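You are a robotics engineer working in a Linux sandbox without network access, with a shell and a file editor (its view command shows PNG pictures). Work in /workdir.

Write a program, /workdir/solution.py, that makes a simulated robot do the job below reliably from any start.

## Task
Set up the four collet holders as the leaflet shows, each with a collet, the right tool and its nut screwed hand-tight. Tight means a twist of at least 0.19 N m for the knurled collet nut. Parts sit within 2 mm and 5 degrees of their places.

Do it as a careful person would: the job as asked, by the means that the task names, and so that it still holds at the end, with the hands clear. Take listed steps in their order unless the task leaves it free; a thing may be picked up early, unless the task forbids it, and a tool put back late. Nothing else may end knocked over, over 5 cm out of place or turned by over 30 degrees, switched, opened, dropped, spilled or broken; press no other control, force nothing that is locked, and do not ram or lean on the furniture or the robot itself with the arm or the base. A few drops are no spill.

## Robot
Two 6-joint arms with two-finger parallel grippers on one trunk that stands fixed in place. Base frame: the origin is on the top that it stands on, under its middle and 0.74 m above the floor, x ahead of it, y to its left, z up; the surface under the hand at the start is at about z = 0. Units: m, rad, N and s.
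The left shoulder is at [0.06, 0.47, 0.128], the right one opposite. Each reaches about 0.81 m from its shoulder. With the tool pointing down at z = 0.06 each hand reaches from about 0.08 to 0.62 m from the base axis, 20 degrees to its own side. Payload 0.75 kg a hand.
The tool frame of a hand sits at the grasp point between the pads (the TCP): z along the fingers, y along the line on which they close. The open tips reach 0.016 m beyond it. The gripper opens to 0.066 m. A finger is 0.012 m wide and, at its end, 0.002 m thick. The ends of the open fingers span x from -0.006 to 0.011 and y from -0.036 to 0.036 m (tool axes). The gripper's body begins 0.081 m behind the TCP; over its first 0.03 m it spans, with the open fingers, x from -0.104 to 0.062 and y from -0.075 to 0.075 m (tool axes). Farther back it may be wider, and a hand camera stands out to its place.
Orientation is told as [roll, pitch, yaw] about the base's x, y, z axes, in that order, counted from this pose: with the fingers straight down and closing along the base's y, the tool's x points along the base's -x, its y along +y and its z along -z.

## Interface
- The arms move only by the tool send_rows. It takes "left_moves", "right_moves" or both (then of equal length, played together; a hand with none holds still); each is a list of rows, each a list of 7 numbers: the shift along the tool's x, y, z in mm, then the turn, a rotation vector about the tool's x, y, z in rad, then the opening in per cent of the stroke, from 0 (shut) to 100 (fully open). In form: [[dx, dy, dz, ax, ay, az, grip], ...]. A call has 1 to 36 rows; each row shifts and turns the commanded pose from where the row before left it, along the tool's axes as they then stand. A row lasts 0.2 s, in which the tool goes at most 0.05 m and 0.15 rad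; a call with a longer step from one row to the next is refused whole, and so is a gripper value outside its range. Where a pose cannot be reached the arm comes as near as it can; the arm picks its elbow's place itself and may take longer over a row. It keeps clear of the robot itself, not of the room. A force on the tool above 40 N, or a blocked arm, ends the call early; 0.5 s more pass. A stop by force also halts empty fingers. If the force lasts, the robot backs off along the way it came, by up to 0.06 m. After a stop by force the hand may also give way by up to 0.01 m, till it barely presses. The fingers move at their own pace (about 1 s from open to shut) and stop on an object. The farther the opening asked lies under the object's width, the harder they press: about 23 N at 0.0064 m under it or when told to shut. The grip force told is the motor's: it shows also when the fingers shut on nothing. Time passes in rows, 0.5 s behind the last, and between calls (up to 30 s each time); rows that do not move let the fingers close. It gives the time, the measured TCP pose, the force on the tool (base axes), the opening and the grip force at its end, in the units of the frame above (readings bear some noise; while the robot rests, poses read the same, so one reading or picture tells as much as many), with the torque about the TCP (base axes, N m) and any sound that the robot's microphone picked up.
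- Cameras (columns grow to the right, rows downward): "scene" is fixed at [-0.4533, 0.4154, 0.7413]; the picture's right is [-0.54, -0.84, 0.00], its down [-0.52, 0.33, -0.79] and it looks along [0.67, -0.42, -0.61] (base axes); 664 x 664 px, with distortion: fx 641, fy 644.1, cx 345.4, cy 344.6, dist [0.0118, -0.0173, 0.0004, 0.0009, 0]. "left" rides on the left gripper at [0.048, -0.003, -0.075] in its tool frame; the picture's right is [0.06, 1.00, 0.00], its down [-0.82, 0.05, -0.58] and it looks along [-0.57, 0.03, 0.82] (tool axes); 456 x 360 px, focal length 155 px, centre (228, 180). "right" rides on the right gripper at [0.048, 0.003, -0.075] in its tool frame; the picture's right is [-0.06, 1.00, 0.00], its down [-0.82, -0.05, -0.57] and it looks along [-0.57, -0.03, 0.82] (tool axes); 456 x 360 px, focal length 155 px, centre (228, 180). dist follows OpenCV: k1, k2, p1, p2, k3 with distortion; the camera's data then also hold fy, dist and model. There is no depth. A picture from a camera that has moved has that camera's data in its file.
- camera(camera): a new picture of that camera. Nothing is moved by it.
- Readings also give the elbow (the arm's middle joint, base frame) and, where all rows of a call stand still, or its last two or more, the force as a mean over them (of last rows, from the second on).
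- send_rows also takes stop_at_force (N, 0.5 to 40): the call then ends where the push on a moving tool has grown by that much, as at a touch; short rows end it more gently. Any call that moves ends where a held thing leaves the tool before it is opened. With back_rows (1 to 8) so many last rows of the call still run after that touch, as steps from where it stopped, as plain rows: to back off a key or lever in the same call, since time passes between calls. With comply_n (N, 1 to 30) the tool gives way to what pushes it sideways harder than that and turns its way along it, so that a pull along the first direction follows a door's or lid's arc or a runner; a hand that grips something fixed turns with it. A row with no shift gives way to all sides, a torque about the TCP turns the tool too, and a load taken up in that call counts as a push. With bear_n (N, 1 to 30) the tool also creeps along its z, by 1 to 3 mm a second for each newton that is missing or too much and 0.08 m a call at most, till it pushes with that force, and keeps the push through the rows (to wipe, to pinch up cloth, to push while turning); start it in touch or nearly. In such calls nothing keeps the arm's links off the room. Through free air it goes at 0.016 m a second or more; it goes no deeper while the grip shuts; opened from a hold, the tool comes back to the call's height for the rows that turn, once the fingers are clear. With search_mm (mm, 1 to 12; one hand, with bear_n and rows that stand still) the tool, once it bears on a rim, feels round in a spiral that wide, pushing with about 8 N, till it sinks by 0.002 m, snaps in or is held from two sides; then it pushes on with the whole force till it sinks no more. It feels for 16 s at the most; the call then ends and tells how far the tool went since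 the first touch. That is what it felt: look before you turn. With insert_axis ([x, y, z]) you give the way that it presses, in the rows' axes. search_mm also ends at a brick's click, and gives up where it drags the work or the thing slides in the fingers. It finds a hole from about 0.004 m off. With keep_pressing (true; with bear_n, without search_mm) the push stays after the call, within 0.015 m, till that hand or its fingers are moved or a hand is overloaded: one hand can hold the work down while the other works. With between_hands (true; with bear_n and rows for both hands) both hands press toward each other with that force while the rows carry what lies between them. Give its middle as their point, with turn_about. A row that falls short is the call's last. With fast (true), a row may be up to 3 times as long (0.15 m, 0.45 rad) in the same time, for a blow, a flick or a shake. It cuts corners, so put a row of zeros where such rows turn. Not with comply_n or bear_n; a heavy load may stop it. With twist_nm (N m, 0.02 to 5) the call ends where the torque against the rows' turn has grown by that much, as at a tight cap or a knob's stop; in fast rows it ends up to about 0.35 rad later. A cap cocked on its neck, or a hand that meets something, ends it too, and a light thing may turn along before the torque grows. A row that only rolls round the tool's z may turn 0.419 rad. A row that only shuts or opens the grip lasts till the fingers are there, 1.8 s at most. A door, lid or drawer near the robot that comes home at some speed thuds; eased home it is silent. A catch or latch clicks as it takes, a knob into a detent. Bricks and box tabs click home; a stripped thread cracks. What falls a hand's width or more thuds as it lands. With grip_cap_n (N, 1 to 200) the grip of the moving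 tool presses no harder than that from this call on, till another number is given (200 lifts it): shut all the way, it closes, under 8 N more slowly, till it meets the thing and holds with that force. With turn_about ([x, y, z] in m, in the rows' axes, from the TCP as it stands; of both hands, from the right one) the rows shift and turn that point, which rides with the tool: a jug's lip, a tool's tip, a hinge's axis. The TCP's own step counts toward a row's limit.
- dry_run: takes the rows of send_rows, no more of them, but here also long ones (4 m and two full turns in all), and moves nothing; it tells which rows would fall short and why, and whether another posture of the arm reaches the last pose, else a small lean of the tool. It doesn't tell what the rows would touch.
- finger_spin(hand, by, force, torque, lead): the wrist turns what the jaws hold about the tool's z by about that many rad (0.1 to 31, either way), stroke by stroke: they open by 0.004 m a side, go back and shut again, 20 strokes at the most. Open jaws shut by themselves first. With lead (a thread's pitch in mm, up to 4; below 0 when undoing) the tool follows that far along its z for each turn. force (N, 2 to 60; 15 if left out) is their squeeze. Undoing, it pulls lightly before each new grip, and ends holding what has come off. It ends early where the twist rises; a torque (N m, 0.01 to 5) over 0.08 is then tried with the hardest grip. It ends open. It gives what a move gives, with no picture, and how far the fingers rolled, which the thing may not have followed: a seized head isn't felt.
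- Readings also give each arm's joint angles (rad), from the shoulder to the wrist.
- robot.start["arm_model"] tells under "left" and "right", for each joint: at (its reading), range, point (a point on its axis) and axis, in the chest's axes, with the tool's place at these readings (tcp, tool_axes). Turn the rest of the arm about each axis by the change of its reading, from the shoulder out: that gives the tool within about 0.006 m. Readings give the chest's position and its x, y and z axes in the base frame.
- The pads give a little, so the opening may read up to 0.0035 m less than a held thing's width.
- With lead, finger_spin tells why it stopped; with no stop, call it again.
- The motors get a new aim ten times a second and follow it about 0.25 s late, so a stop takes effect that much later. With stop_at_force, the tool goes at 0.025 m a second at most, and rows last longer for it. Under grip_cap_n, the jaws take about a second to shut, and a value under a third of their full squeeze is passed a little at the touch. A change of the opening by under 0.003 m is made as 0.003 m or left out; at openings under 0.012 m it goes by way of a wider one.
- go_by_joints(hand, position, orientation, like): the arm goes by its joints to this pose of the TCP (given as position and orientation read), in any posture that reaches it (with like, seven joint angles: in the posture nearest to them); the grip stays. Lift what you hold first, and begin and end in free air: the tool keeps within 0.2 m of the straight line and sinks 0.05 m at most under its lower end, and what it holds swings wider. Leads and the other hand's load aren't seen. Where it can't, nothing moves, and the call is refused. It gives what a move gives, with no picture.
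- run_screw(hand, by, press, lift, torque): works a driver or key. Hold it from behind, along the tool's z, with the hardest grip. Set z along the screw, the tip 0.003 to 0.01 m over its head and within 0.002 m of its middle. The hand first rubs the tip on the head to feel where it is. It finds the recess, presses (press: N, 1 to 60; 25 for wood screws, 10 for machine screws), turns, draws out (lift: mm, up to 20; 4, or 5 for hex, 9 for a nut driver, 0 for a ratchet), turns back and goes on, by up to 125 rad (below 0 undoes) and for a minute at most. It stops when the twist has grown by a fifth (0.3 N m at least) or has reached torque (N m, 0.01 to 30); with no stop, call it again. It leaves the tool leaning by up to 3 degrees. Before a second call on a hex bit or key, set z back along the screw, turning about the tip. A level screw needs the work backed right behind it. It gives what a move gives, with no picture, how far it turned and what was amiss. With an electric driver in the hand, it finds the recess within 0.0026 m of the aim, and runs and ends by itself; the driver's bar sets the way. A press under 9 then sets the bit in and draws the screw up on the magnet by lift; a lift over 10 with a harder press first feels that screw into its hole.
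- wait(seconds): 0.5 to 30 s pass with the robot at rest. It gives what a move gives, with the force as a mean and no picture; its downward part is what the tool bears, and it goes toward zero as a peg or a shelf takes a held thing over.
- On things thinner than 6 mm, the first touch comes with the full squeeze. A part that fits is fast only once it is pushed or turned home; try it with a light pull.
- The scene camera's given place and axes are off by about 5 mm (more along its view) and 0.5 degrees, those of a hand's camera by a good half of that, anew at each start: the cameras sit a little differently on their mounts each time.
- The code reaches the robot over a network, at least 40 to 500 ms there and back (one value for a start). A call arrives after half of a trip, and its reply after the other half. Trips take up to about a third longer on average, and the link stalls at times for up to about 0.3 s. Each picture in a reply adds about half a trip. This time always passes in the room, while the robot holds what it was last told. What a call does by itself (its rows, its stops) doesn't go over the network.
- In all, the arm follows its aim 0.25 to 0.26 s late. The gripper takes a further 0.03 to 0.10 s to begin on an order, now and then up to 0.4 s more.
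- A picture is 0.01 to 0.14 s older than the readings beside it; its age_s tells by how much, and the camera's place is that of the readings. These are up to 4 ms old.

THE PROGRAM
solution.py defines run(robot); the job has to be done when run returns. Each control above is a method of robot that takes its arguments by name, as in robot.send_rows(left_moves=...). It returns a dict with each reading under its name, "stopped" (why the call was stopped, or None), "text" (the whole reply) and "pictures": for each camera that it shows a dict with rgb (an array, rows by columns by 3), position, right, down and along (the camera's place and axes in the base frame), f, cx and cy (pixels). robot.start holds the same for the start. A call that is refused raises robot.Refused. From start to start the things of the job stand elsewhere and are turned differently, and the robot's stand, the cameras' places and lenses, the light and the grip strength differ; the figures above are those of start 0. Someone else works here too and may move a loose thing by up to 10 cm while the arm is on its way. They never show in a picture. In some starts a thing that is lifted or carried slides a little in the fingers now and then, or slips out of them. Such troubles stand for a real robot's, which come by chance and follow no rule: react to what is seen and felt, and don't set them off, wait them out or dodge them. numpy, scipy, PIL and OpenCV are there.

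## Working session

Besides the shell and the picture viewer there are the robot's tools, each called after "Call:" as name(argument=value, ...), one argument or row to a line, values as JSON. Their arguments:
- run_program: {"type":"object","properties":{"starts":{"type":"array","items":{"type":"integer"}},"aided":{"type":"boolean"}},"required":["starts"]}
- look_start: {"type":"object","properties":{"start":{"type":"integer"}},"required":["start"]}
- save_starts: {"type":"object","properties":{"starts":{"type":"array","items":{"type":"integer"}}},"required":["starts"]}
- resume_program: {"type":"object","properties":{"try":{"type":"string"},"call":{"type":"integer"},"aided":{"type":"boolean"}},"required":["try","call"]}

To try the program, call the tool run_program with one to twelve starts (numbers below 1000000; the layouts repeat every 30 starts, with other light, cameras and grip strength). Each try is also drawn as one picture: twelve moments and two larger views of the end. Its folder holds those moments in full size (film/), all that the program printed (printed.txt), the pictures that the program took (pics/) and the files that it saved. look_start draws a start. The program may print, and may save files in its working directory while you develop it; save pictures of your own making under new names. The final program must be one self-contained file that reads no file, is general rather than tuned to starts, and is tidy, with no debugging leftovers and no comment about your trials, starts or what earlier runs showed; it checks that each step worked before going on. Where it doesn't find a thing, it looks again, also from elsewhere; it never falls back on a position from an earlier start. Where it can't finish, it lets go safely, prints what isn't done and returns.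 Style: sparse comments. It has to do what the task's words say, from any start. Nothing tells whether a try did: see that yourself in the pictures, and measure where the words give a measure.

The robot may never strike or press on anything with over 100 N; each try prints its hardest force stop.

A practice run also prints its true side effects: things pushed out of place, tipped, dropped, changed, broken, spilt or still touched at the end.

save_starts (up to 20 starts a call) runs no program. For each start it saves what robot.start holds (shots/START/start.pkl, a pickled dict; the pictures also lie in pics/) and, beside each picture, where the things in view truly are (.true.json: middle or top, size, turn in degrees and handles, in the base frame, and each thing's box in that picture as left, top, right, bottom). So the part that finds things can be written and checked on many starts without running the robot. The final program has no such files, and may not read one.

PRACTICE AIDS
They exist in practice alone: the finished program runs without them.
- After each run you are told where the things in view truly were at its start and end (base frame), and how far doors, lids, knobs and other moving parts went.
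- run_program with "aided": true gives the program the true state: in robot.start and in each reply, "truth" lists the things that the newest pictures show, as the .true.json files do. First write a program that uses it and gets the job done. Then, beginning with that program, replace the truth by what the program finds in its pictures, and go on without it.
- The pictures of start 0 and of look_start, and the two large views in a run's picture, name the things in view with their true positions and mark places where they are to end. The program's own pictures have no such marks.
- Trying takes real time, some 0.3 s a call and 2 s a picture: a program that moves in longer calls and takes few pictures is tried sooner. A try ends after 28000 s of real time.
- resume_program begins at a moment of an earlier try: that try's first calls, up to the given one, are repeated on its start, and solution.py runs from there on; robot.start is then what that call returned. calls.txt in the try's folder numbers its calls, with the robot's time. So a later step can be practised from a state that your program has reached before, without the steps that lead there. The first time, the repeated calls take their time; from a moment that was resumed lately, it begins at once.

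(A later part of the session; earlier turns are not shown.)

```bash
cd /workdir && cat dev/p4.py dev/p5.py
```

```text
from p3 import *  #DEV


# ---------------------------------------------------------------- the bench

FEET = np.array([[0.06, 0.47, 0], [0.06, -0.47, 0]])    # of the arms
MAST = Pose(0.08 * UP, turn([0, -0.32, 0])).out(column(0.025, -0.03, 0.45, 0.012))    # the arms avoid it themselves


class Part:
    """A collet, tool or nut; its frame is on the surface under it and points along it when it lies."""

    def __init__(self, kind, frame, posture=UPRIGHT):
        self.kind, self.frame, self.posture = kind, frame, posture

    @property
    def pose(self):
        return resting(self.kind, tilt_of(self.kind, self.posture), self.frame)

    @property
    def in_block(self):
        return self.kind in TOOLS and self.posture == UPRIGHT

    def points(self):
        return self.pose.out(column(self.kind.radius, 0, self.kind.height))

    def is_near(self, place, distance):
        return norm(level(place - self.frame.p)) < distance


def fit_frame(picture, outline, frame, prior):
    """Fits a level thing's place, and its yaw if the prior has a fourth number; gives the frame and the fit."""
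    def moved(x):
        return frame.moved(np.r_[x[:3], 0, 0, x[3:].sum()])

    def model(x):
        seen = picture.pose.inverse() @ moved(x)
        return outline(seen.inverse().p), seen

    fit = Fit(picture, model, prior)
    trace("frame", picture, fit)  #DEV
    return moved(fit.x), fit


def fit_standing(picture, part, spread, sink=MM):
    """A standing collet or nut as a picture shows it, and how well it shows."""
    def fit(posture):
        frame, found = fit_frame(picture, partial(part_outline, part.kind, posture), part.frame, [spread, spread, sink])
        return Part(part.kind, frame, posture), found.score * min(1, found.seen / 20)

    found, score = fit(part.posture)
    if part.kind is NUT and picture.steepness(found.points()) > 0.5:
        posture = INVERTED if bore_is_wide(picture, found.frame) else UPRIGHT
        if posture != part.posture:
            return fit(posture)
    return found, score


def borne_out(part, pictures):
    """Whether the steepest of some other pictures agrees; from its head, a lying collet looks like a standing one."""
    points = part.points()
    picture = max(pictures, key=lambda view: view.steepness(points), default=None)
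    if part.kind is NUT or picture is None or picture.steepness(points) < 0.65:
        return True
    return fit_standing(picture, part, 4 * MM)[1] > 0.55


def fit_block(picture, height, frame, spread):
    """A block's frame as a picture shows it, or None."""
    prior = [spread, spread, 1.3 * MM, 10 * spread]
    frame, fit = fit_frame(picture, partial(block_outline, height), Pose(level(frame.p), frame.R), prior)
    return frame if fit.score * min(1, fit.seen / 40) > 0.4 else None


class Bench:
    """What stands where."""

    def __init__(self, calibration):
        self.calibration = calibration
        self.leaflet, self.blocks, self.parts = None, {}, []
        self.loads = [[] for _ in range(4)]
        self.lifted, self.mistaken = [], []     # parts once taken up, and those that a close look did not bear out

    def holder(self, index):
        return self.calibration.rack().out(holder_place(index))

    def seat(self, index, kind, rise=0.0):
        return standing(*self.holder(index)[:2], z=kind.seat + rise)

    def rim(self, index):
        """The height of what stands highest on a holder."""
        return max([NOSE_Z] + [kind.seat + kind.height for kind in self.loads[index]])

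    def cylinders(self):
        return [[(kind.radius + MM, kind.seat, kind.seat + kind.height) for kind in load] for load in self.loads]

    def missing(self, kind):
        """How many of a kind are neither in a holder nor known to be on the bench."""
        known = [other for load in self.loads for other in load] + [part.kind for part in self.parts]
        return (1 if kind in TOOLS else 4) - known.count(kind)

    def solids(self, skip=None):
        """Points on each thing that a hand has to keep clear of."""
        rack = self.calibration.rack()
        clouds = [column(0.045, 0, 0.045, 0.01), rack.out(box(*RACK)), rack.out(box(0.02, RACK[1] + 0.015, 0.006))]
        clouds += [foot + column(0.115, 0, 0.012, 0.012) for foot in FEET]
        clouds.append(rack.out(sheet([WALL, -0.7, 0], [0, 1.4, 0], 0.45 * UP, 0.03)))
        for index, load in enumerate(self.cylinders()):
            shapes = [(FLANGE_R, RACK[2], FLANGE_Z), (NOSE_R, FLANGE_Z, NOSE_Z), *load]
            clouds += [self.holder(index) + column(*shape) for shape in shapes]
        clouds += [frame.out(box(BLOCK_HALF, BLOCK_HALF, height)) for height, frame in self.blocks.items()]
        clouds += [part.points() for part in self.parts if part is not skip]
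        if self.leaflet:
            paper = sheet([-0.008, -LEAFLET_HALF, 0], [0, 2 * LEAFLET_HALF, 0], LEAFLET_TOP, 0.012)
            clouds.append(self.leaflet.out(paper))
        return clouds

    def points(self, skip=None):
        return np.vstack(self.solids(skip))

    def bare(self, picture, clouds=()):
        """A copy of a picture without the things that are known, and without some more clouds of points."""
        picture = copy(picture)
        picture.free = picture.free.copy()
        for cloud in [MAST, *self.solids(), *clouds]:
            picture.cover(picture.pose.into(cloud))
        picture.free = cv2.erode(picture.free, np.ones((3, 3)))
        return picture

    def on_block(self, height, places):
        return height in self.blocks and within(self.blocks[height], BLOCK_HALF, BLOCK_HALF, places)

    def is_open(self, places):
        """Whether a loose part can be at a place, or at each of several."""
        rack = self.calibration.rack()
        taken = within(rack, RACK[0] + 0.004, RACK[1] + 0.004, places) | self.on_block(TOOL_BLOCK, places)
        taken |= norm(places[..., :2], axis=-1) < 0.05
        for foot in FEET:
            taken |= norm((places - foot)[..., :2], axis=-1) < 0.12
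            taken |= within(standing(-0.14, foot[1]), 0.2, 0.1, places)
        if self.leaflet:
            taken |= within(self.leaflet @ standing(0.3, 0), 0.3, LEAFLET_HALF, places)
        return within(rack, WALL - 0.07, 0.6, places) & ~taken

    def free_places(self, arm, count):
        """The roomiest places on an arm's half of the bench."""
        places = lattice([0.27, 0.16 * arm.sign, 0], 0.21, 0.03).reshape(-1, 3)
        room = cKDTree(self.points()[:, :2]).query(places[:, :2])[0]
        rating = np.minimum(room, 0.1) - 0.15 * norm(places - [0.25, 0.2 * arm.sign, 0], axis=1)
        return [places[k] for k in np.argsort(-rating) if room[k] > 0.045 and self.is_open(places[k])][:count]

    def note_parts(self, pictures, doubted=(), least=0.58):
        """Adds the standing collets and nuts that the pictures show, except where some doubted ones were."""
        for kind, z in ((NUT, 0.018), (COLLET, 0.034)):
            seen = [(picture.steepness(place[None]), place, picture)
                    for picture in pictures for place in spots(picture, kind, z) if self.is_open(place)]
            for steepness, place, picture in sorted(seen, key=lambda sighting: -sighting[0]):
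                near = (part.is_near(place, 0.6 * part.kind.radius + kind.radius) for part in [*self.parts, *doubted])
                if steepness > 0.55 and not any(near):
                    floor = 0.010 if self.on_block(COLLET_BLOCK, place) else 0.0
                    part, score = fit_standing(picture, Part(kind, standing(*place[:2], z=floor)), 4 * MM)
                    if score > least and borne_out(part, [other for other in pictures if other is not picture]):
                        self.parts.append(part)
                        say("noted", self, part)  #DEV

    def note_blocks(self, pictures):
        """Finds the blocks; the one with the tools lies to the right of the rack."""
        for frame in guess_blocks(pictures):
            height = TOOL_BLOCK if self.calibration.rack().into(frame.p)[1] < 0 else COLLET_BLOCK
            picture = max(pictures, key=lambda view: view.steepness(frame.p[None]))
            self.blocks[height] = fit_block(picture, height, frame, 5 * MM) or frame
            log("block", height, frame.p * 1000, bearing(frame.R[:, 0]) / DEG, self.blocks[height].p * 1000)  #DEV

    def note_tools(self, pictures):
        """Tells the tools in the block apart by their colours."""
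        holes = self.blocks[TOOL_BLOCK].out(BLOCK_HOLES) + 0.007 * UP
        colours = [tip_colour(pictures, hole) for hole in holes]
        if any(colour is None for colour in colours):
            return
        waiting = [kind for kind in TOOLS if self.missing(kind)]
        gaps = [{None: min(colour_gap(colour, BLOCK_COLOUR), colour_gap(colour, BENCH_COLOUR)),
                 **{kind: colour_gap(colour, kind.colour) for kind in waiting}} for colour in colours]

        def cost(order):
            absent = set(waiting) - set(order) - {part.kind for part in self.lifted}
            return sum(gap[kind] for gap, kind in zip(gaps, order)) + 2 * len(absent)

        order = min(permutations(waiting + [None] * 4, 4), key=cost)
        log("TOOLS", [kind and kind.name[:4] for kind in order], np.array(sorted(map(cost, set(permutations(waiting + [None] * 4, 4))))[:2]))  #DEV
        self.parts += [Part(kind, Pose(hole, np.eye(3))) for hole, kind in zip(holes, order) if kind]
        [say("noted", self, part) for part in self.parts if part.in_block]  #DEV

    def note_lying(self, picture, kind, place):
        """Adds and gives the part that a close picture shows lying near a place, if it does."""
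        score, frame = guess_lying([self.bare(picture)], kind, self.is_open, place, 0.07, MM)
        log("LYING", kind.name, "score %.2f" % score, frame.p * 1000, bearing(frame.R[:, 0]) / DEG)  #DEV
        if score < 0.5:
            return None
        if kind in TOOLS and not tip_ahead(picture, kind, frame.shifted(kind.radius * UP)):
            frame = frame @ standing(0, 0, np.pi)
        self.parts.append(Part(kind, frame, LYING))
        say("noted", self, self.parts[-1])  #DEV
        return self.parts[-1]

    def locate(self, picture, part, spread):
        """Corrects a standing part's place from a close picture; tells whether it is there."""
        if part.in_block:
            old = self.blocks[TOOL_BLOCK]
            new = fit_block(picture, TOOL_BLOCK, old, spread)
            if new:
                self.blocks[TOOL_BLOCK] = new
                for other in self.parts:
                    if other.in_block:
                        other.frame = Pose(new.out(old.into(other.frame.p)), other.frame.R)
            return new is not None
        found, score = fit_standing(picture, part, spread, min(spread, 2 * MM))
        there = score > (0.33 if part.kind is NUT else 0.48)
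        if there:
            part.frame, part.posture = found.frame, found.posture
        return there

    def seated_height(self, picture, index, kind):
        """How far a collet or nut stands above its seat in a holder, or None where none shows."""
        frame, fit = fit_frame(picture, partial(part_outline, kind, UPRIGHT), self.seat(index, kind), [MM, MM, 4 * MM])
        log("SEATFIT", kind.name, fit.x * 1000, "%.2f" % fit.score)  #DEV
        return frame.p[2] - kind.seat if fit.score > 0.48 else None

    def shows_collet(self, picture, index):
        height = self.seated_height(picture, index, COLLET)
        return height is not None and abs(height) < 3 * MM
from p4 import *  #DEV


# ---------------------------------------------------------------- planning

SPINS = np.arange(24) * 15 * DEG
MARGINS = (0.012, 0.005)

# held: the part's pose in the hand; take, put: the hand's poses; stop: its posture if it is set down on the way.
Plan = namedtuple("Plan", "arm part held take put stop")


def hold_on(kind, lean, at=None):
    """A part's pose in a hand that leans against its axis and holds it at some height above its foot."""
    R = attitude(0, lean)
    pad = PAD * [0.5, 1, 1] if kind is NUT else PAD
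    return Pose((at or kind.hold) * UP - R @ pad, R).inverse()


def hand_for(like, held, pose):
    """The hand's pose nearest to a given one that has the held part at a pose."""
    R = turn(cross(like.R @ held.R[:, 2], pose.R[:, 2])) @ like.R
    return Pose(pose.p - R @ held.p, R)


def opening_for(kind):
    return 2 * kind.radius + (0.016 if kind is NUT else 0.02)


def spun(pose, spins=SPINS):
    return [pose @ standing(0, 0, spin) for spin in spins]


def headway(part, hand):
    """How far a hand has to rise from its grip for the fingertips to clear the part."""
    return part.points()[:, 2].max() + 0.007 + TIP - hand.p[2]


def hand_gap(hand, opening, points):
    """Room between the hand and some points or the bench; the fingers' share counts double."""
    def gap(*spans):
        return np.sqrt(sum(np.maximum(np.maximum(low - v, v - high), 0) ** 2 for v, low, high in spans).min(initial=1))

    x, y, z = hand.into(points).T
    y, depth = abs(y), np.clip(TIP - z, 0, 0.097)
    fingers = gap((x, -MM - 0.16 * depth, 7 * MM + 0.3 * depth), (z, -0.081, TIP),
                  (y, opening / 2, opening / 2 + np.minimum(3 * MM + 0.55 * depth, 0.042)))
    body = gap((x, -0.104, 0.062), (y, 0, 0.075), (z, -0.22, -0.081))
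    camera = gap((x, 0.03, 0.066), (y, 0, 0.025), (z, -0.1, -0.07))
    bench = hand.out(np.array(list(product((-0.104, 0.066), (-0.075, 0.075), [-0.075]))))[:, 2].min()
    return min(2 * fingers, body, camera, bench)


def travel_gap(hand, opening, load, points):
    """Room for a hand on its way; load is the kind that it holds and its pose in the hand, or None."""
    points = points[norm(points - hand.p, axis=1) < 0.28]
    gap = min(hand_gap(hand, opening, points), 2 * (hand.p[2] - TIP))
    if load:
        kind, pose = load[0], hand @ load[1]
        local = pose.into(points)
        sideways = np.maximum(norm(local[:, :2], axis=1) - kind.radius, 0)
        lengthways = local[:, 2] - np.clip(local[:, 2], 0, kind.height)
        gap = min(gap, np.hypot(2 * sideways, lengthways).min(initial=1), pose.p[2])
    return gap


class Planner:
    """Finds grips and clear ways, and keeps the idle arm out of them."""

    def __init__(self, bench, arms):
        self.bench, self.arms = bench, arms

    def nearest_arms(self, place):
        return sorted(self.arms, key=lambda arm: norm(arm.shoulder - place))

    def route(self, arm, goal, opening, load=None, skip=None, before=()):
        """Poses up, across and down to a goal that keep clear of everything, or None."""
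        start, points = before[-1] if before else arm.pose, self.bench.points(skip)
        a, b = arm.polar(start), arm.polar(goal)
        shares = np.linspace(0, 1, int((abs(b - a) / [0.06, 0.03, 1, 0.1, 0.1, 0.1]).max()) + 3)
        tight = []
        for rise, pull in product((0, 0.03, 0.06, 0.1, 0.15), (0, 0.05, 0.12, -0.08)):
            across = []
            for share in shares:
                way = a + (b - a) * share
                way[1] = max(way[1] - pull * np.sin(np.pi * share), min(way[1], 0.24))
                way[2] = max(a[2], b[2]) + rise
                across.append(arm.above(arm.from_polar(*way), 0))
            gap = min(travel_gap(pose, opening, load, points) for pose in across)
            corners = [start, across[0], *across, across[-1], goal]
            poses = [pose for p, q in zip(corners, corners[1:]) for pose in straight(p, q)]
            if gap > 0.035 and arm.can_follow([*before, *poses]):
                return poses
            if 0.008 < gap <= 0.035:
                tight.append((gap, poses))
        tight.sort(key=lambda option: -option[0])
        return next((poses for _, poses in tight[:8] if arm.can_follow([*before, *poses])), None)

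    def make_way(self, arm):
        for other in self.arms:
            if other is not arm:
                self.park(other)

    def park(self, arm):
        goal = Pose([0.30, 0.47 * arm.sign, 0.28], attitude(0))
        if norm(arm.pose.p - goal.p) > 0.05:
            arm.follow(self.route(arm, goal, arm.opening) or straight(arm.pose, goal))

    def travel(self, arm, goal, skip=None):
        self.make_way(arm)
        poses = self.route(arm, goal, arm.opening or arm.width, arm.part and (arm.part.kind, arm.held), skip)
        if poses is None:
            raise Trouble("there is no clear way")
        arm.follow(poses)

    def best_hand(self, arm, poses, held, opening, rise, margin, skip=None, square=False):
        """The clearest hand pose that has the held part at one of some poses and can be come down to."""
        points, rated = self.bench.points(skip), []
        points = points[norm(points - poses[0].p, axis=1) < 0.33]
        for pose in poses:
            hand = pose @ held.inverse()
            if abs(hand.R[2, 1]) < 0.05 and hand.R[2, 2] < -0.45 and arm.headroom(hand) > rise:
                yaw = abs(arm.polar(hand)[3])
                gap = min(hand_gap(hand.shifted(z * UP), opening, points) for z in (0, 0.015, 0.035, 0.06))
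                if gap > margin and yaw < 2.8:
                    along_rack = abs(hand.R[:, 1] @ self.bench.calibration.rack().R[:, 1])
                    rated.append((min(gap, 0.025) - 0.003 * yaw + 0.012 * along_rack * square, hand))
        rated.sort(key=lambda option: -option[0])
        if rated:
            self.make_way(arm)
        return next((hand for _, hand in rated[:10] if arm.can_reach(hand, rise)), None)

    def seat_hand(self, arm, index, kind, held, margin):
        seat = self.bench.seat(index, kind, 4 * MM)
        rise = self.bench.rim(index) + 0.012 - seat.p[2]
        return self.best_hand(arm, spun(seat), held, opening_for(kind), rise, margin, square=True)

    def take_hand(self, arm, part, held, margin):
        return self.best_hand(arm, spun(part.pose), held, opening_for(part.kind), 0.07, margin, part)

    def connects(self, plan, rise):
        """Whether there are ways to the part and from there to above where it goes."""
        arm, part, held, take, put, _ = plan
        self.make_way(arm)
        there = self.route(arm, arm.above(take, headway(part, take) + 0.035), opening_for(part.kind), None, part)
        return there and self.route(arm, arm.above(put, rise), 2 * part.kind.radius, (part.kind, held), part,
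                                    [*there, take, take.shifted(0.045 * UP)])

    def direct(self, parts, index):
        """A plan that brings one of some parts straight to a holder."""
        seats = {}
        for margin, part in product(MARGINS, parts):
            kind = part.kind
            if part.posture == UPRIGHT:
                leans = (0, 10, -10, 20, 30, 38, 45, 52) + (() if kind in TOOLS else (-20, -30))
            else:
                leans = (-46, -52, 54, 60) if kind in TOOLS else ()
            for lean, arm in product(leans, self.nearest_arms(self.bench.holder(index))):
                held = hold_on(kind, lean * DEG)
                if (arm, lean, margin) not in seats:
                    seats[arm, lean, margin] = self.seat_hand(arm, index, kind, held, margin)
                put = seats[arm, lean, margin]
                plan = Plan(arm, part, held, put and self.take_hand(arm, part, held, margin), put, None)
                if plan.take and self.connects(plan, self.bench.rim(index) + 0.026 - kind.seat):
                    return plan
        return None

    def rest_hands(self, arm, part, held, tilt, margin):
        """Hand poses that set a held part down at roomy places; one that will lie is laid so that it can be raised."""
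        kind, lies = part.kind, abs(np.cos(tilt)) < 0.7
        sideways = np.radians([[90], [-90], [120], [-120], [60], [-60], [150], [-150], [180], [30], [-30]])
        for place, yaws in product(self.bench.free_places(arm, 4), sideways if lies else [SPINS]):
            frames = [standing(*place[:2], bearing(arm.shoulder - place) + yaw) for yaw in yaws]
            poses = [pose for frame in frames for pose in spun(resting(kind, tilt, frame), (0, np.pi))]
            hand = self.best_hand(arm, poses, held, opening_for(kind), 0.06, margin, part)
            laid = Part(kind, frames[0], LYING)
            if hand and (not lies or self.take_hand(arm, laid, hold_on(kind, -46 * DEG), margin)):
                yield hand

    def relay(self, parts):
        """A plan that sets one of some parts down at a roomy place, turned toward upright where that can be."""
        for raised, margin, part in product((1, 0), MARGINS, parts):
            kind, posture = part.kind, part.posture - raised
            if posture < (LYING if kind in TOOLS else UPRIGHT):
                continue
            tilt = tilt_of(kind, posture) + 10 * DEG * raised
            halfway = (tilt + tilt_of(kind, part.posture)) / 2
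            heights = (0.5, 0.3, 0.7, 0.13, 0.87) if kind in TOOLS else (0.5,)
            for arm, share, lean, side in product(self.nearest_arms(part.frame.p), heights, (4, 9, -15, 20), (-1, 1)):
                held = hold_on(kind, side * halfway + lean * DEG, share * kind.height)
                take = self.take_hand(arm, part, held, margin)
                for put in self.rest_hands(arm, part, held, tilt, margin) if take else ():
                    plan = Plan(arm, part, held, take, put, posture)
                    if self.connects(plan, 0.06):
                        return plan
        return None

    def plan(self, kind, index):
        """The next move toward having a part of a kind in a holder; the outer holders get the outer parts."""
        waiting = [other for other, load in enumerate(self.bench.loads) if kind not in load]
        side = 1 if index == min(waiting) else -1
        parts = [part for part in self.bench.parts if part.kind is kind]
        parts.sort(key=lambda part: -side * part.frame.p[1])
        plan = self.direct(parts, index) or self.relay(parts)
        if plan is None:
            raise Trouble(f"no {kind.name} is within reach" if parts else f"no {kind.name} was found")
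        log("PLAN", kind.name, index, plan.arm.side, "posture", plan.part.posture, "stop", plan.stop, "lean %.0f" % (np.arctan2(-plan.held.R[0, 2], -plan.held.R[2, 2]) / DEG), "at", plan.part.frame.p * 1000, "take", plan.arm.polar(plan.take)[3:] / DEG, "put", plan.arm.polar(plan.put)[3:] / DEG, "gaps %.0f %.0f" % tuple(1000 * hand_gap(h, opening_for(kind), self.bench.points(plan.part)) for h in (plan.take, plan.put)))  #DEV
        return plan
```

```bash
cd /workdir && cat dev/p1.py
```

```text
"""Sets up the four collet holders: collets first, then tools, then nuts, as on the leaflet."""
from collections import namedtuple
from contextlib import suppress
from copy import copy
from functools import partial
from itertools import permutations, product

import cv2
import numpy as np
from numpy.linalg import norm
from scipy.spatial import cKDTree
from scipy.spatial.transform import Rotation

MM = 0.001
DEG = np.pi / 180
UP = np.array([0.0, 0.0, 1.0])

RACK = (0.0332, 0.160, 0.035)       # half width, half length, height
PITCH = 0.080
FLANGE_R, FLANGE_Z = 0.025, 0.0472
NOSE_R, MOUTH_R, NOSE_Z = 0.0152, 0.0126, 0.0771

COLLET_BLOCK, TOOL_BLOCK = 0.020, 0.032     # heights
BLOCK_HALF, BLOCK_HOLES = 0.0495, np.array(list(product((-0.027, 0.027), (-0.027, 0.027), [0])))
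LEAFLET_HALF, LEAFLET_TOP = 0.210, np.array([0.141, 0, 0.265])
WALL = 0.42                         # behind the rack

# A part's frame is at the middle of its foot. profile: (radius, height) in mm; hold: where it is gripped;
# seat: the height of its foot in a holder; taper: how much it slopes when it lies; colour: relative to the bench.
Kind = namedtuple("Kind", "name radius height hold seat profile taper colour")
COLLET = Kind("collet", 0.0125, 0.034, 0.028, 0.055, ((8.7, 0), (12.3, 25), (12.4, 30), (9.5, 34)), 8, None)
NUT = Kind("nut", 0.021, 0.024, 0.012, 0.068, ((20, 0), (21, 1), (21, 21), (18, 24)), 0, None)
TOOLS = (Kind("silver spot drill", 0.006, 0.072, 0.052, 0.047, ((6, 0), (6, 67), (0.5, 72)), 0, (0.7, 0.81, 1.05)),
         Kind("gold twist drill", 0.006, 0.085, 0.058, 0.047, ((6, 0), (6, 82), (0.5, 85)), 0, (0.67, 0.62, 0.35)),
         Kind("brown countersink", 0.006, 0.073, 0.052, 0.047, ((6, 0), (6, 55), (8, 58), (8, 65), (0.5, 73)), 2,
              (0.5, 0.33, 0.3)),
         Kind("black reamer", 0.006, 0.081, 0.058, 0.047, ((6, 0), (6, 49), (4, 52), (4.8, 64), (4.8, 81)), 0,
              (0.22, 0.31, 0.52)))                  # for T1 to T4
KINDS, FLUTED = (COLLET, *TOOLS, NUT), TOOLS[1:]
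BLOCK_COLOUR, BENCH_COLOUR = (0.36, 0.68, 1.29), (1, 1, 1)

UPRIGHT, LYING, INVERTED = range(3)
ANY, BRIGHTER, DARKER, WARMER, COLDER = range(5)    # how the outer side of an edge differs


# ---------------------------------------------------------------- geometry

def turn(vector):
    return cv2.Rodrigues(np.asarray(vector, float))[0]


def turn_of(matrix):
    return Rotation.from_matrix(matrix).as_rotvec()


def unit(vector):
    return vector / (norm(vector, axis=-1, keepdims=True) + 1e-12)


def cross(a, b):
    return a[..., [1, 2, 0]] * b[..., [2, 0, 1]] - a[..., [2, 0, 1]] * b[..., [1, 2, 0]]


def level(point, z=0.0):
    return np.array([point[0], point[1], z])


def heading(angle):
    return np.array([np.cos(angle), np.sin(angle), 0.0])


def bearing(vector):
    return np.arctan2(vector[1], vector[0])


def wrap(angle):
    return (angle + np.pi) % (2 * np.pi) - np.pi


def within(frame, half_x, half_y, places):
    return (abs(frame.into(places)[..., :2]) < (half_x, half_y)).all(-1)


class Pose:
    def __init__(self, p, R):
        self.p, self.R = np.asarray(p, float), np.asarray(R, float)

    def __matmul__(self, other):
        return Pose(self.out(other.p), self.R @ other.R)

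    def out(self, points):
        return points @ self.R.T + self.p

    def into(self, points):
        return (points - self.p) @ self.R

    def inverse(self):
        return Pose(-self.p @ self.R, self.R.T)

    def moved(self, step, pivot=None):
        """Shifted by the step's first three numbers and turned by its last three."""
        R, pivot = turn(step[3:]), self.p if pivot is None else pivot
        return Pose(pivot + R @ (self.p - pivot) + step[:3], R @ self.R)

    def shifted(self, step):
        return Pose(self.p + step, self.R)

    def step_to(self, other):
        return np.r_[other.p - self.p, turn_of(other.R @ self.R.T)]


def attitude(yaw, lean=0.0):
    """Hand axes with the camera facing along yaw and the fingers swung that way by lean."""
    return turn([0, 0, yaw]) @ turn([0, -lean, 0]) @ np.diag([-1.0, 1.0, -1.0])


def standing(x, y, yaw=0.0, z=0.0):
    return Pose([x, y, z], turn([0, 0, yaw]))


def tilt_of(kind, posture):
    return (0, 90 - kind.taper, 180)[posture] * DEG


def resting(kind, tilt, frame):
    """The pose of a part on the level surface of a frame, with its middle over the origin and tilted along x."""
    R = turn([0, tilt, 0])
    lowest = min(z * np.cos(tilt) - radius * np.sin(tilt) for radius, z in kind.profile) * MM
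    return frame @ Pose(-level(R[:, 2] * kind.height / 2, lowest), R)


# ---------------------------------------------------------------- outlines
# An outline has a row for each sample: point (3), tangent (3), weight, contrast.
# Tangents run anticlockwise as seen, so that the outer side is on their right.

def samples(points, tangents, weight, contrast):
    out = np.empty((len(points), 8))
    out[:, :3], out[:, 3:6], out[:, 6], out[:, 7] = points, tangents, weight, contrast
    return out


def segment(a, b, count, weight=1.0, contrast=ANY):
    a, b = np.asarray(a, float), np.asarray(b, float)
    return samples(a + (b - a) * (np.arange(count)[:, None] + 0.5) / count, unit(b - a), weight, contrast)


def ring(centre, radius, count, weight=1.0, contrast=ANY):
    angle = np.arange(count) * 2 * np.pi / count
    x, y, z = np.cos(angle), np.sin(angle), np.zeros(count)
    return samples(centre + radius * np.c_[x, y, z], np.c_[-y, x, z], weight, contrast)


def facing(outline, eye):
    """Cosine between a level outline's outer side and the way to the eye."""
    return (cross(outline[:, 3:6], UP) * unit(eye - outline[:, :3])).sum(1)


def box_outline(half_x, half_y, height, eye, gap):
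    corners = np.array([[half_x, half_y, 0], [-half_x, half_y, 0], [-half_x, -half_y, 0], [half_x, -half_y, 0]])
    lines = []
    for a, b in zip(corners, np.roll(corners, -1, 0)):
        seen = cross(b - a, UP) @ (eye - a) > 0
        count = round(norm(b - a) / gap)
        lines.append(segment(a, b, count, 0.6 * seen, WARMER))
        lines.append(segment(a + height * UP, b + height * UP, count, 1.0 - seen, WARMER))
    return np.vstack(lines)


def hide(outline, eye, posts):
    """Drops what lies behind upright cylinders, given as (centre, radius, bottom, top)."""
    points = outline[:, :3]
    sight = eye - points
    rise = np.where(abs(sight[:, 2]) < 1e-6, 1e-6, sight[:, 2])
    for centre, radius, bottom, top in posts:
        ends = np.sort(np.clip((np.array([[bottom], [top]]) - points[:, 2]) / rise, 0, 1), 0)
        offset = centre[:2] - points[:, :2]
        t = np.clip((offset * sight[:, :2]).sum(1) / ((sight[:, :2] ** 2).sum(1) + 1e-12), *ends)
        outline[(ends[1] > 0.004) & (norm(t[:, None] * sight[:, :2] - offset, axis=1) < radius), 6] = 0
    return outline


def holder_place(index):
    return np.array([0.0, (1.5 - index) * PITCH, 0.0])


def rack_outline(eye, loads=(None,) * 4):
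    """In the rack's frame; loads gives the cylinders that stand on each holder."""
    lines, posts = [box_outline(*RACK, eye, 0.006)], []
    for index, load in enumerate(loads):
        place = holder_place(index)
        lines.append(ring(place + FLANGE_Z * UP, FLANGE_R, 40, 1.0, DARKER))
        lines.append(ring(place + NOSE_Z * UP, NOSE_R, 32, 0.7, DARKER))
        lines.append(ring(place + NOSE_Z * UP, MOUTH_R, 32, 0.0 if load else 1.0, BRIGHTER))
        posts += [(place, FLANGE_R + MM, RACK[2], FLANGE_Z), (place, NOSE_R + MM, FLANGE_Z, NOSE_Z)]
        posts += [(place, *cylinder) for cylinder in load or ()]
    return hide(np.vstack(lines), eye, posts)


def block_outline(height, eye):
    radius = 0.0068 if height == TOOL_BLOCK else 0.0112
    holes = [ring(hole + height * UP, radius, 16, 0.3, BRIGHTER) for hole in BLOCK_HOLES]
    return np.vstack([box_outline(BLOCK_HALF, BLOCK_HALF, height, eye, 0.004), *holes])


def part_outline(kind, posture, eye):
    """Of a standing collet or nut, in a frame on the surface under it."""
    top, upright = kind.height * UP, posture == UPRIGHT
    if kind is COLLET:
        shoulder = ring(top - 3 * MM * upright * UP, (12.4 if upright else 8.7) * MM, 32, 0.5)
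        shoulder[:, 6] *= facing(shoulder, eye) > -0.45
        return np.vstack([ring(top - MM * upright * UP, 6.1 * MM, 24, 1.0, BRIGHTER), shoulder])
    rim, foot = ring(top - 2 * MM * UP, 20.7 * MM, 48, 1.0, BRIGHTER), ring(MM * UP, 20.7 * MM, 48, 0.3, BRIGHTER)
    rim[:, 6] *= np.where(facing(rim, eye) < 0, 1, 0.3)
    foot[:, 6] *= facing(foot, eye) > 0.1
    return np.vstack([ring(top, (10 if upright else 15.5) * MM, 28), rim, foot])


def shank_outline(radius, eye):
    side, low, high = cross(UP, unit(level(eye))) * radius, 2 * MM * UP, 30 * MM * UP
    foot = ring(0.7 * MM * UP, radius - 0.5 * MM, 36, 1.5, BRIGHTER)
    foot[:, 6] *= facing(foot, eye) > 0.1
    flanks = [segment(a, b, 14, 1.0, BRIGHTER) for a, b in ((low + side, high + side), (high - side, low - side))]
    return np.vstack([foot, *flanks])


def column(radius, bottom, top, gap=0.005):
    """Points on the wall of an upright cylinder."""
    circle = ring(np.zeros(3), radius, max(6, int(2 * np.pi * radius / gap)))[:, :3]
    return np.vstack([circle + z * UP for z in np.linspace(bottom, top, int((top - bottom) / gap) + 2)])


def sheet(corner, across, along, gap):
    """Points on a parallelogram."""
    u, v = np.meshgrid(*(np.linspace(0, 1, int(norm(side) / gap) + 2) for side in (across, along)))
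    return corner + np.outer(u, across) + np.outer(v, along)


def box(half_x, half_y, height):
    """Points on the top and along the foot of a box."""
    top = sheet([-half_x, -half_y, height], [2 * half_x, 0, 0], [0, 2 * half_y, 0], 0.004)
    return np.vstack([top, box_outline(half_x, half_y, 0, UP, 0.004)[:, :3]])


# A finger's inner face (two corners on its far edge, one at the near tip) and its outer edge.
FINGER = np.array([[-9.3, 0, -40], [-0.6, 0, 16], [7, 0, 16], [7, 10.2, 16], [15.6, 28.3, -26]]) * MM


def finger_corners(width, side):
    return (FINGER + [0, width / 2, 0]) * [1, side, 1]


def finger_outline(width):
    lines = []
    for side in (1, -1):
        root, far, near, edge, back = finger_corners(width, side)
        for a, b, count in (((root + 2 * far) / 3, far, 14), (far, near, 8), (edge, (edge + back) / 2, 20)):
            lines.append(segment(*[a, b][::-side], count, 1.0, BRIGHTER))
    return np.vstack(lines)


# ---------------------------------------------------------------- pictures

def lookup(image, pixels):
    flat = pixels.reshape(-1, 2).astype(np.float32)
    count = len(flat)
    flat = np.resize(flat, (count // 1024 + 1, 1024, 2))
    values = cv2.remap(image, flat, None, cv2.INTER_LINEAR)
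    return values.reshape(-1, *image.shape[2:])[:count].reshape(*pixels.shape[:-1], *image.shape[2:])


class Picture:
    """A hand camera's picture, with its colours taken relative to the bench top."""

    def __init__(self, data, width):
        self.f, self.centre = data["f"], np.array([data["cx"], data["cy"]]) - 0.5
        self.width = width
        rgb = cv2.GaussianBlur(data["rgb"].astype(np.float32), (0, 0), 0.5) + 4
        wood = (rgb[..., 0] > 1.3 * rgb[..., 2]) & (rgb[..., 0] > rgb[..., 1]) & (rgb[..., 1] > 70)
        self.colour = rgb / (np.median(rgb[wood], 0) if wood.sum() > 500 else np.float32([200, 155, 110]))
        self.light = self.colour.mean(2)
        self.cold = (self.colour[..., 2] - self.colour[..., 0]) / (self.colour[..., 2] + self.colour[..., 0])
        self.free = np.zeros(rgb.shape[:2], np.float32)
        self.free[2:-2, 2:-2] = 1
        self.pose = None

    def pixels(self, points):
        return points[..., :2] / np.maximum(points[..., 2:], 0.005) * self.f + self.centre

    def project(self, points):
        return self.pixels(self.pose.into(points))

    def mask_fingers(self, mount):
        mask = np.zeros(self.free.shape, np.uint8)
        for side in (1, -1):
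            root, far, near, edge, back = self.pixels(mount.into(finger_corners(self.width, side)))
            root = far + 4 * (root - far)
            tip = (near + edge) / 2 - [0, 2]
            rim = [self.centre[0] + side * 400, back[1] - 14 + side * 400 * mount.R[0, 0]]
            shape = np.array([root, far, near, tip, edge, back, back - [0, 6], rim, [rim[0], root[1]]])
            cv2.fillPoly(mask, [np.round(shape * 16).astype(np.int32)], 1, shift=4)
        self.free[cv2.dilate(mask, np.ones((5, 5), np.uint8)) > 0] = 0

    def cover(self, points):
        """Marks what is hidden by the hull of some points, given in camera axes."""
        pixels = np.round(self.pixels(points[points[:, 2] > 0.02])).astype(np.int32)
        if len(pixels):
            cv2.fillConvexPoly(self.free, cv2.convexHull(pixels), 0)

    def unlike(self, points):
        """A copy that is the brighter, the more it differs from the colour at some points, given in camera axes."""
        view, own = copy(self), np.median(lookup(self.colour, self.pixels(points)), 0)
        view.colour = np.repeat(0.8 * np.tanh(2 * norm(self.colour - own, axis=2, keepdims=True)), 3, 2)
        view.free = self.free.copy()
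        return view

    def sample(self, image, points):
        """The image's values at some places, and whether these are in view."""
        pixels = self.project(points)
        return lookup(image, pixels), lookup(self.free, pixels) > 0.99

    def steepness(self, points):
        """The sine of the angle from which some places are seen, or 0 where any is out of view."""
        return unit(self.pose.p - points.mean(0))[2] * self.sample(self.light, points)[1].all()

    def trace(self, outline, frame):
        """Pixels and outward normals of an outline whose frame is given in camera axes."""
        points = frame.out(outline[:, :3])
        pixels = self.pixels(points)
        along = unit(self.pixels(points + 1e-4 * outline[:, 3:6] @ frame.R.T) - pixels)
        return pixels, np.c_[-along[:, 1], along[:, 0]]

    def contrast(self, pixels, normals, kind, reach):
        step = lookup(self.colour, pixels + reach * normals) - lookup(self.colour, pixels - reach * normals)
        lighter, warmer = step.sum(-1), step[..., 0] - step[..., 2]
        right = np.choose(kind.astype(int), [1.0, lighter, -lighter, warmer, -warmer]) > 0
        return np.sqrt((step ** 2).sum(-1) / 3) * right * (lookup(self.free, pixels) > 0.99)

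    def edges(self, pixels, normals, kind, window):
        """Distance along each normal to the likeliest edge, and that edge's clearness."""
        offsets = np.arange(-2.5 * window - 0.5, 2.5 * window + 0.6, 0.25)
        profile = self.contrast(pixels[:, None] + offsets[:, None] * normals[:, None], normals[:, None],
                                kind[:, None], 0.6)
        before, middle, after = profile[:, :-2], profile[:, 1:-1], profile[:, 2:]
        peaks = middle * ((middle >= before) & (middle > after) & (before > 0) & (after > 0))
        best = (np.minimum(peaks, 0.3) * np.exp(-0.5 * (offsets[1:-1] / window) ** 2)).argmax(1)
        a, b, c, peak = (values[np.arange(len(best)), best] for values in (before, middle, after, peaks))
        shift = np.clip((a - c) / (2 * (a - 2 * b + c) - 1e-9), -0.5, 0.5)
        return offsets[best + 1] + 0.25 * shift, np.clip((peak - 0.025) / 0.1, 0, 1)


class Fit:
    """Fits model(x) -> (outline, its frame in camera axes) to a picture; x starts at 0 with covariance prior."""

    def __init__(self, picture, model, prior, tries=3, noise=1.0):
        self.picture, self.model, self.noise = picture, model, noise
        self.prior = np.diag(np.square(prior)) if np.ndim(prior) == 1 else prior
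        results = [self.refine(x) for x in self.seeds(tries)]
        _, self.score, self.seen, self.x, self.information = max(results, key=lambda result: result[0])

    def linearise(self, x):
        outline, frame = self.model(x)
        pixels, normals = self.picture.trace(outline, frame)
        slopes = []
        for step in np.eye(len(x)) * 1e-5:
            other, frame = self.model(x + step)
            slopes.append((self.picture.pixels(frame.out(other[:, :3])) - pixels) * 1e5)
        keep = (outline[:, 6] > 0) & (abs(pixels - self.picture.centre) < self.picture.centre + 15).all(1)
        return outline[keep], pixels[keep], normals[keep], np.stack(slopes, -1)[keep]

    def seeds(self, count):
        """Best places on a grid over the three directions in which the outline is least certain."""
        start = np.zeros(len(self.prior))
        outline, pixels, normals, slopes = self.linearise(start)
        if len(outline) < 8:
            return [start]
        root = np.linalg.cholesky(self.prior)
        across = np.einsum("ni,nij->nj", normals, slopes) @ root
        _, spans, modes = np.linalg.svd(across / np.sqrt(len(across)), full_matrices=False)
        spans, modes = spans[:3], modes[:3]
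        gap = max(0.8, (np.prod(np.maximum(5.5 * spans, 1)) / 3000) ** (1 / len(spans)))
        axes = [np.arange(-n, n + 1) * gap / max(span, 1e-9) for span in spans for n in [int(2.8 * span / gap)]]
        grid = np.stack(np.meshgrid(*axes), -1).reshape(-1, len(axes))
        grid = grid[norm(grid, axis=1) < 3.3]
        places = grid @ modes @ root.T
        some = slice(None, None, len(outline) // 160 + 1)
        moved = pixels[some] + np.einsum("nij,kj->kni", slopes[some], places)
        strength = self.picture.contrast(moved, normals[some], outline[some, 7], max(1.0, 0.7 * gap))
        score = np.minimum(strength, 0.3) @ outline[some, 6] * (1 - 0.01 * (grid ** 2).sum(1))
        chosen = []
        while len(chosen) < count and score.max() > 0:
            best = score.argmax()
            chosen.append(places[best])
            score[norm((grid - grid[best]) * spans, axis=1) < 1.9 * gap] = 0
        return chosen or [start]

    def refine(self, x):
        stiffness = np.linalg.inv(self.prior)
        for window in (2.2, 1.8, 1.4, 1.1, 0.9, 0.8):
            outline, pixels, normals, slopes = self.linearise(x)
            if len(outline) < 8:
                return -np.inf, 0.0, 0.0, x, 0 * stiffness
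            miss, clear = self.picture.edges(pixels, normals, outline[:, 7], window)
            across = np.einsum("ni,nij->nj", normals, slopes)
            step = np.zeros(len(x))
            for _ in range(3):
                weight = outline[:, 6] * clear / (1 + ((miss - across @ step) / (0.7 * window)) ** 2)
                information = across.T @ (across * weight[:, None]) / self.noise ** 2
                step = np.linalg.solve(information + stiffness,
                                       across.T @ (weight * miss) / self.noise ** 2 - stiffness @ x)
            x = x + step
        seen = outline[:, 6] @ (lookup(self.picture.free, pixels) > 0.99)
        support = outline[:, 6] @ (clear * np.exp(-0.5 * ((miss - across @ step) / 0.7) ** 2))
        return support - 0.5 * x @ stiffness @ x, support / (seen + 1e-9), seen, x, information

    def spread(self):
        return np.sqrt(np.diag(np.linalg.inv(self.information + np.linalg.inv(self.prior))))


def given_pose(data):
    axes = np.c_[data["right"], data["down"], data["along"]]
    return Pose(data["position"], Rotation.from_matrix(axes).as_matrix())
```

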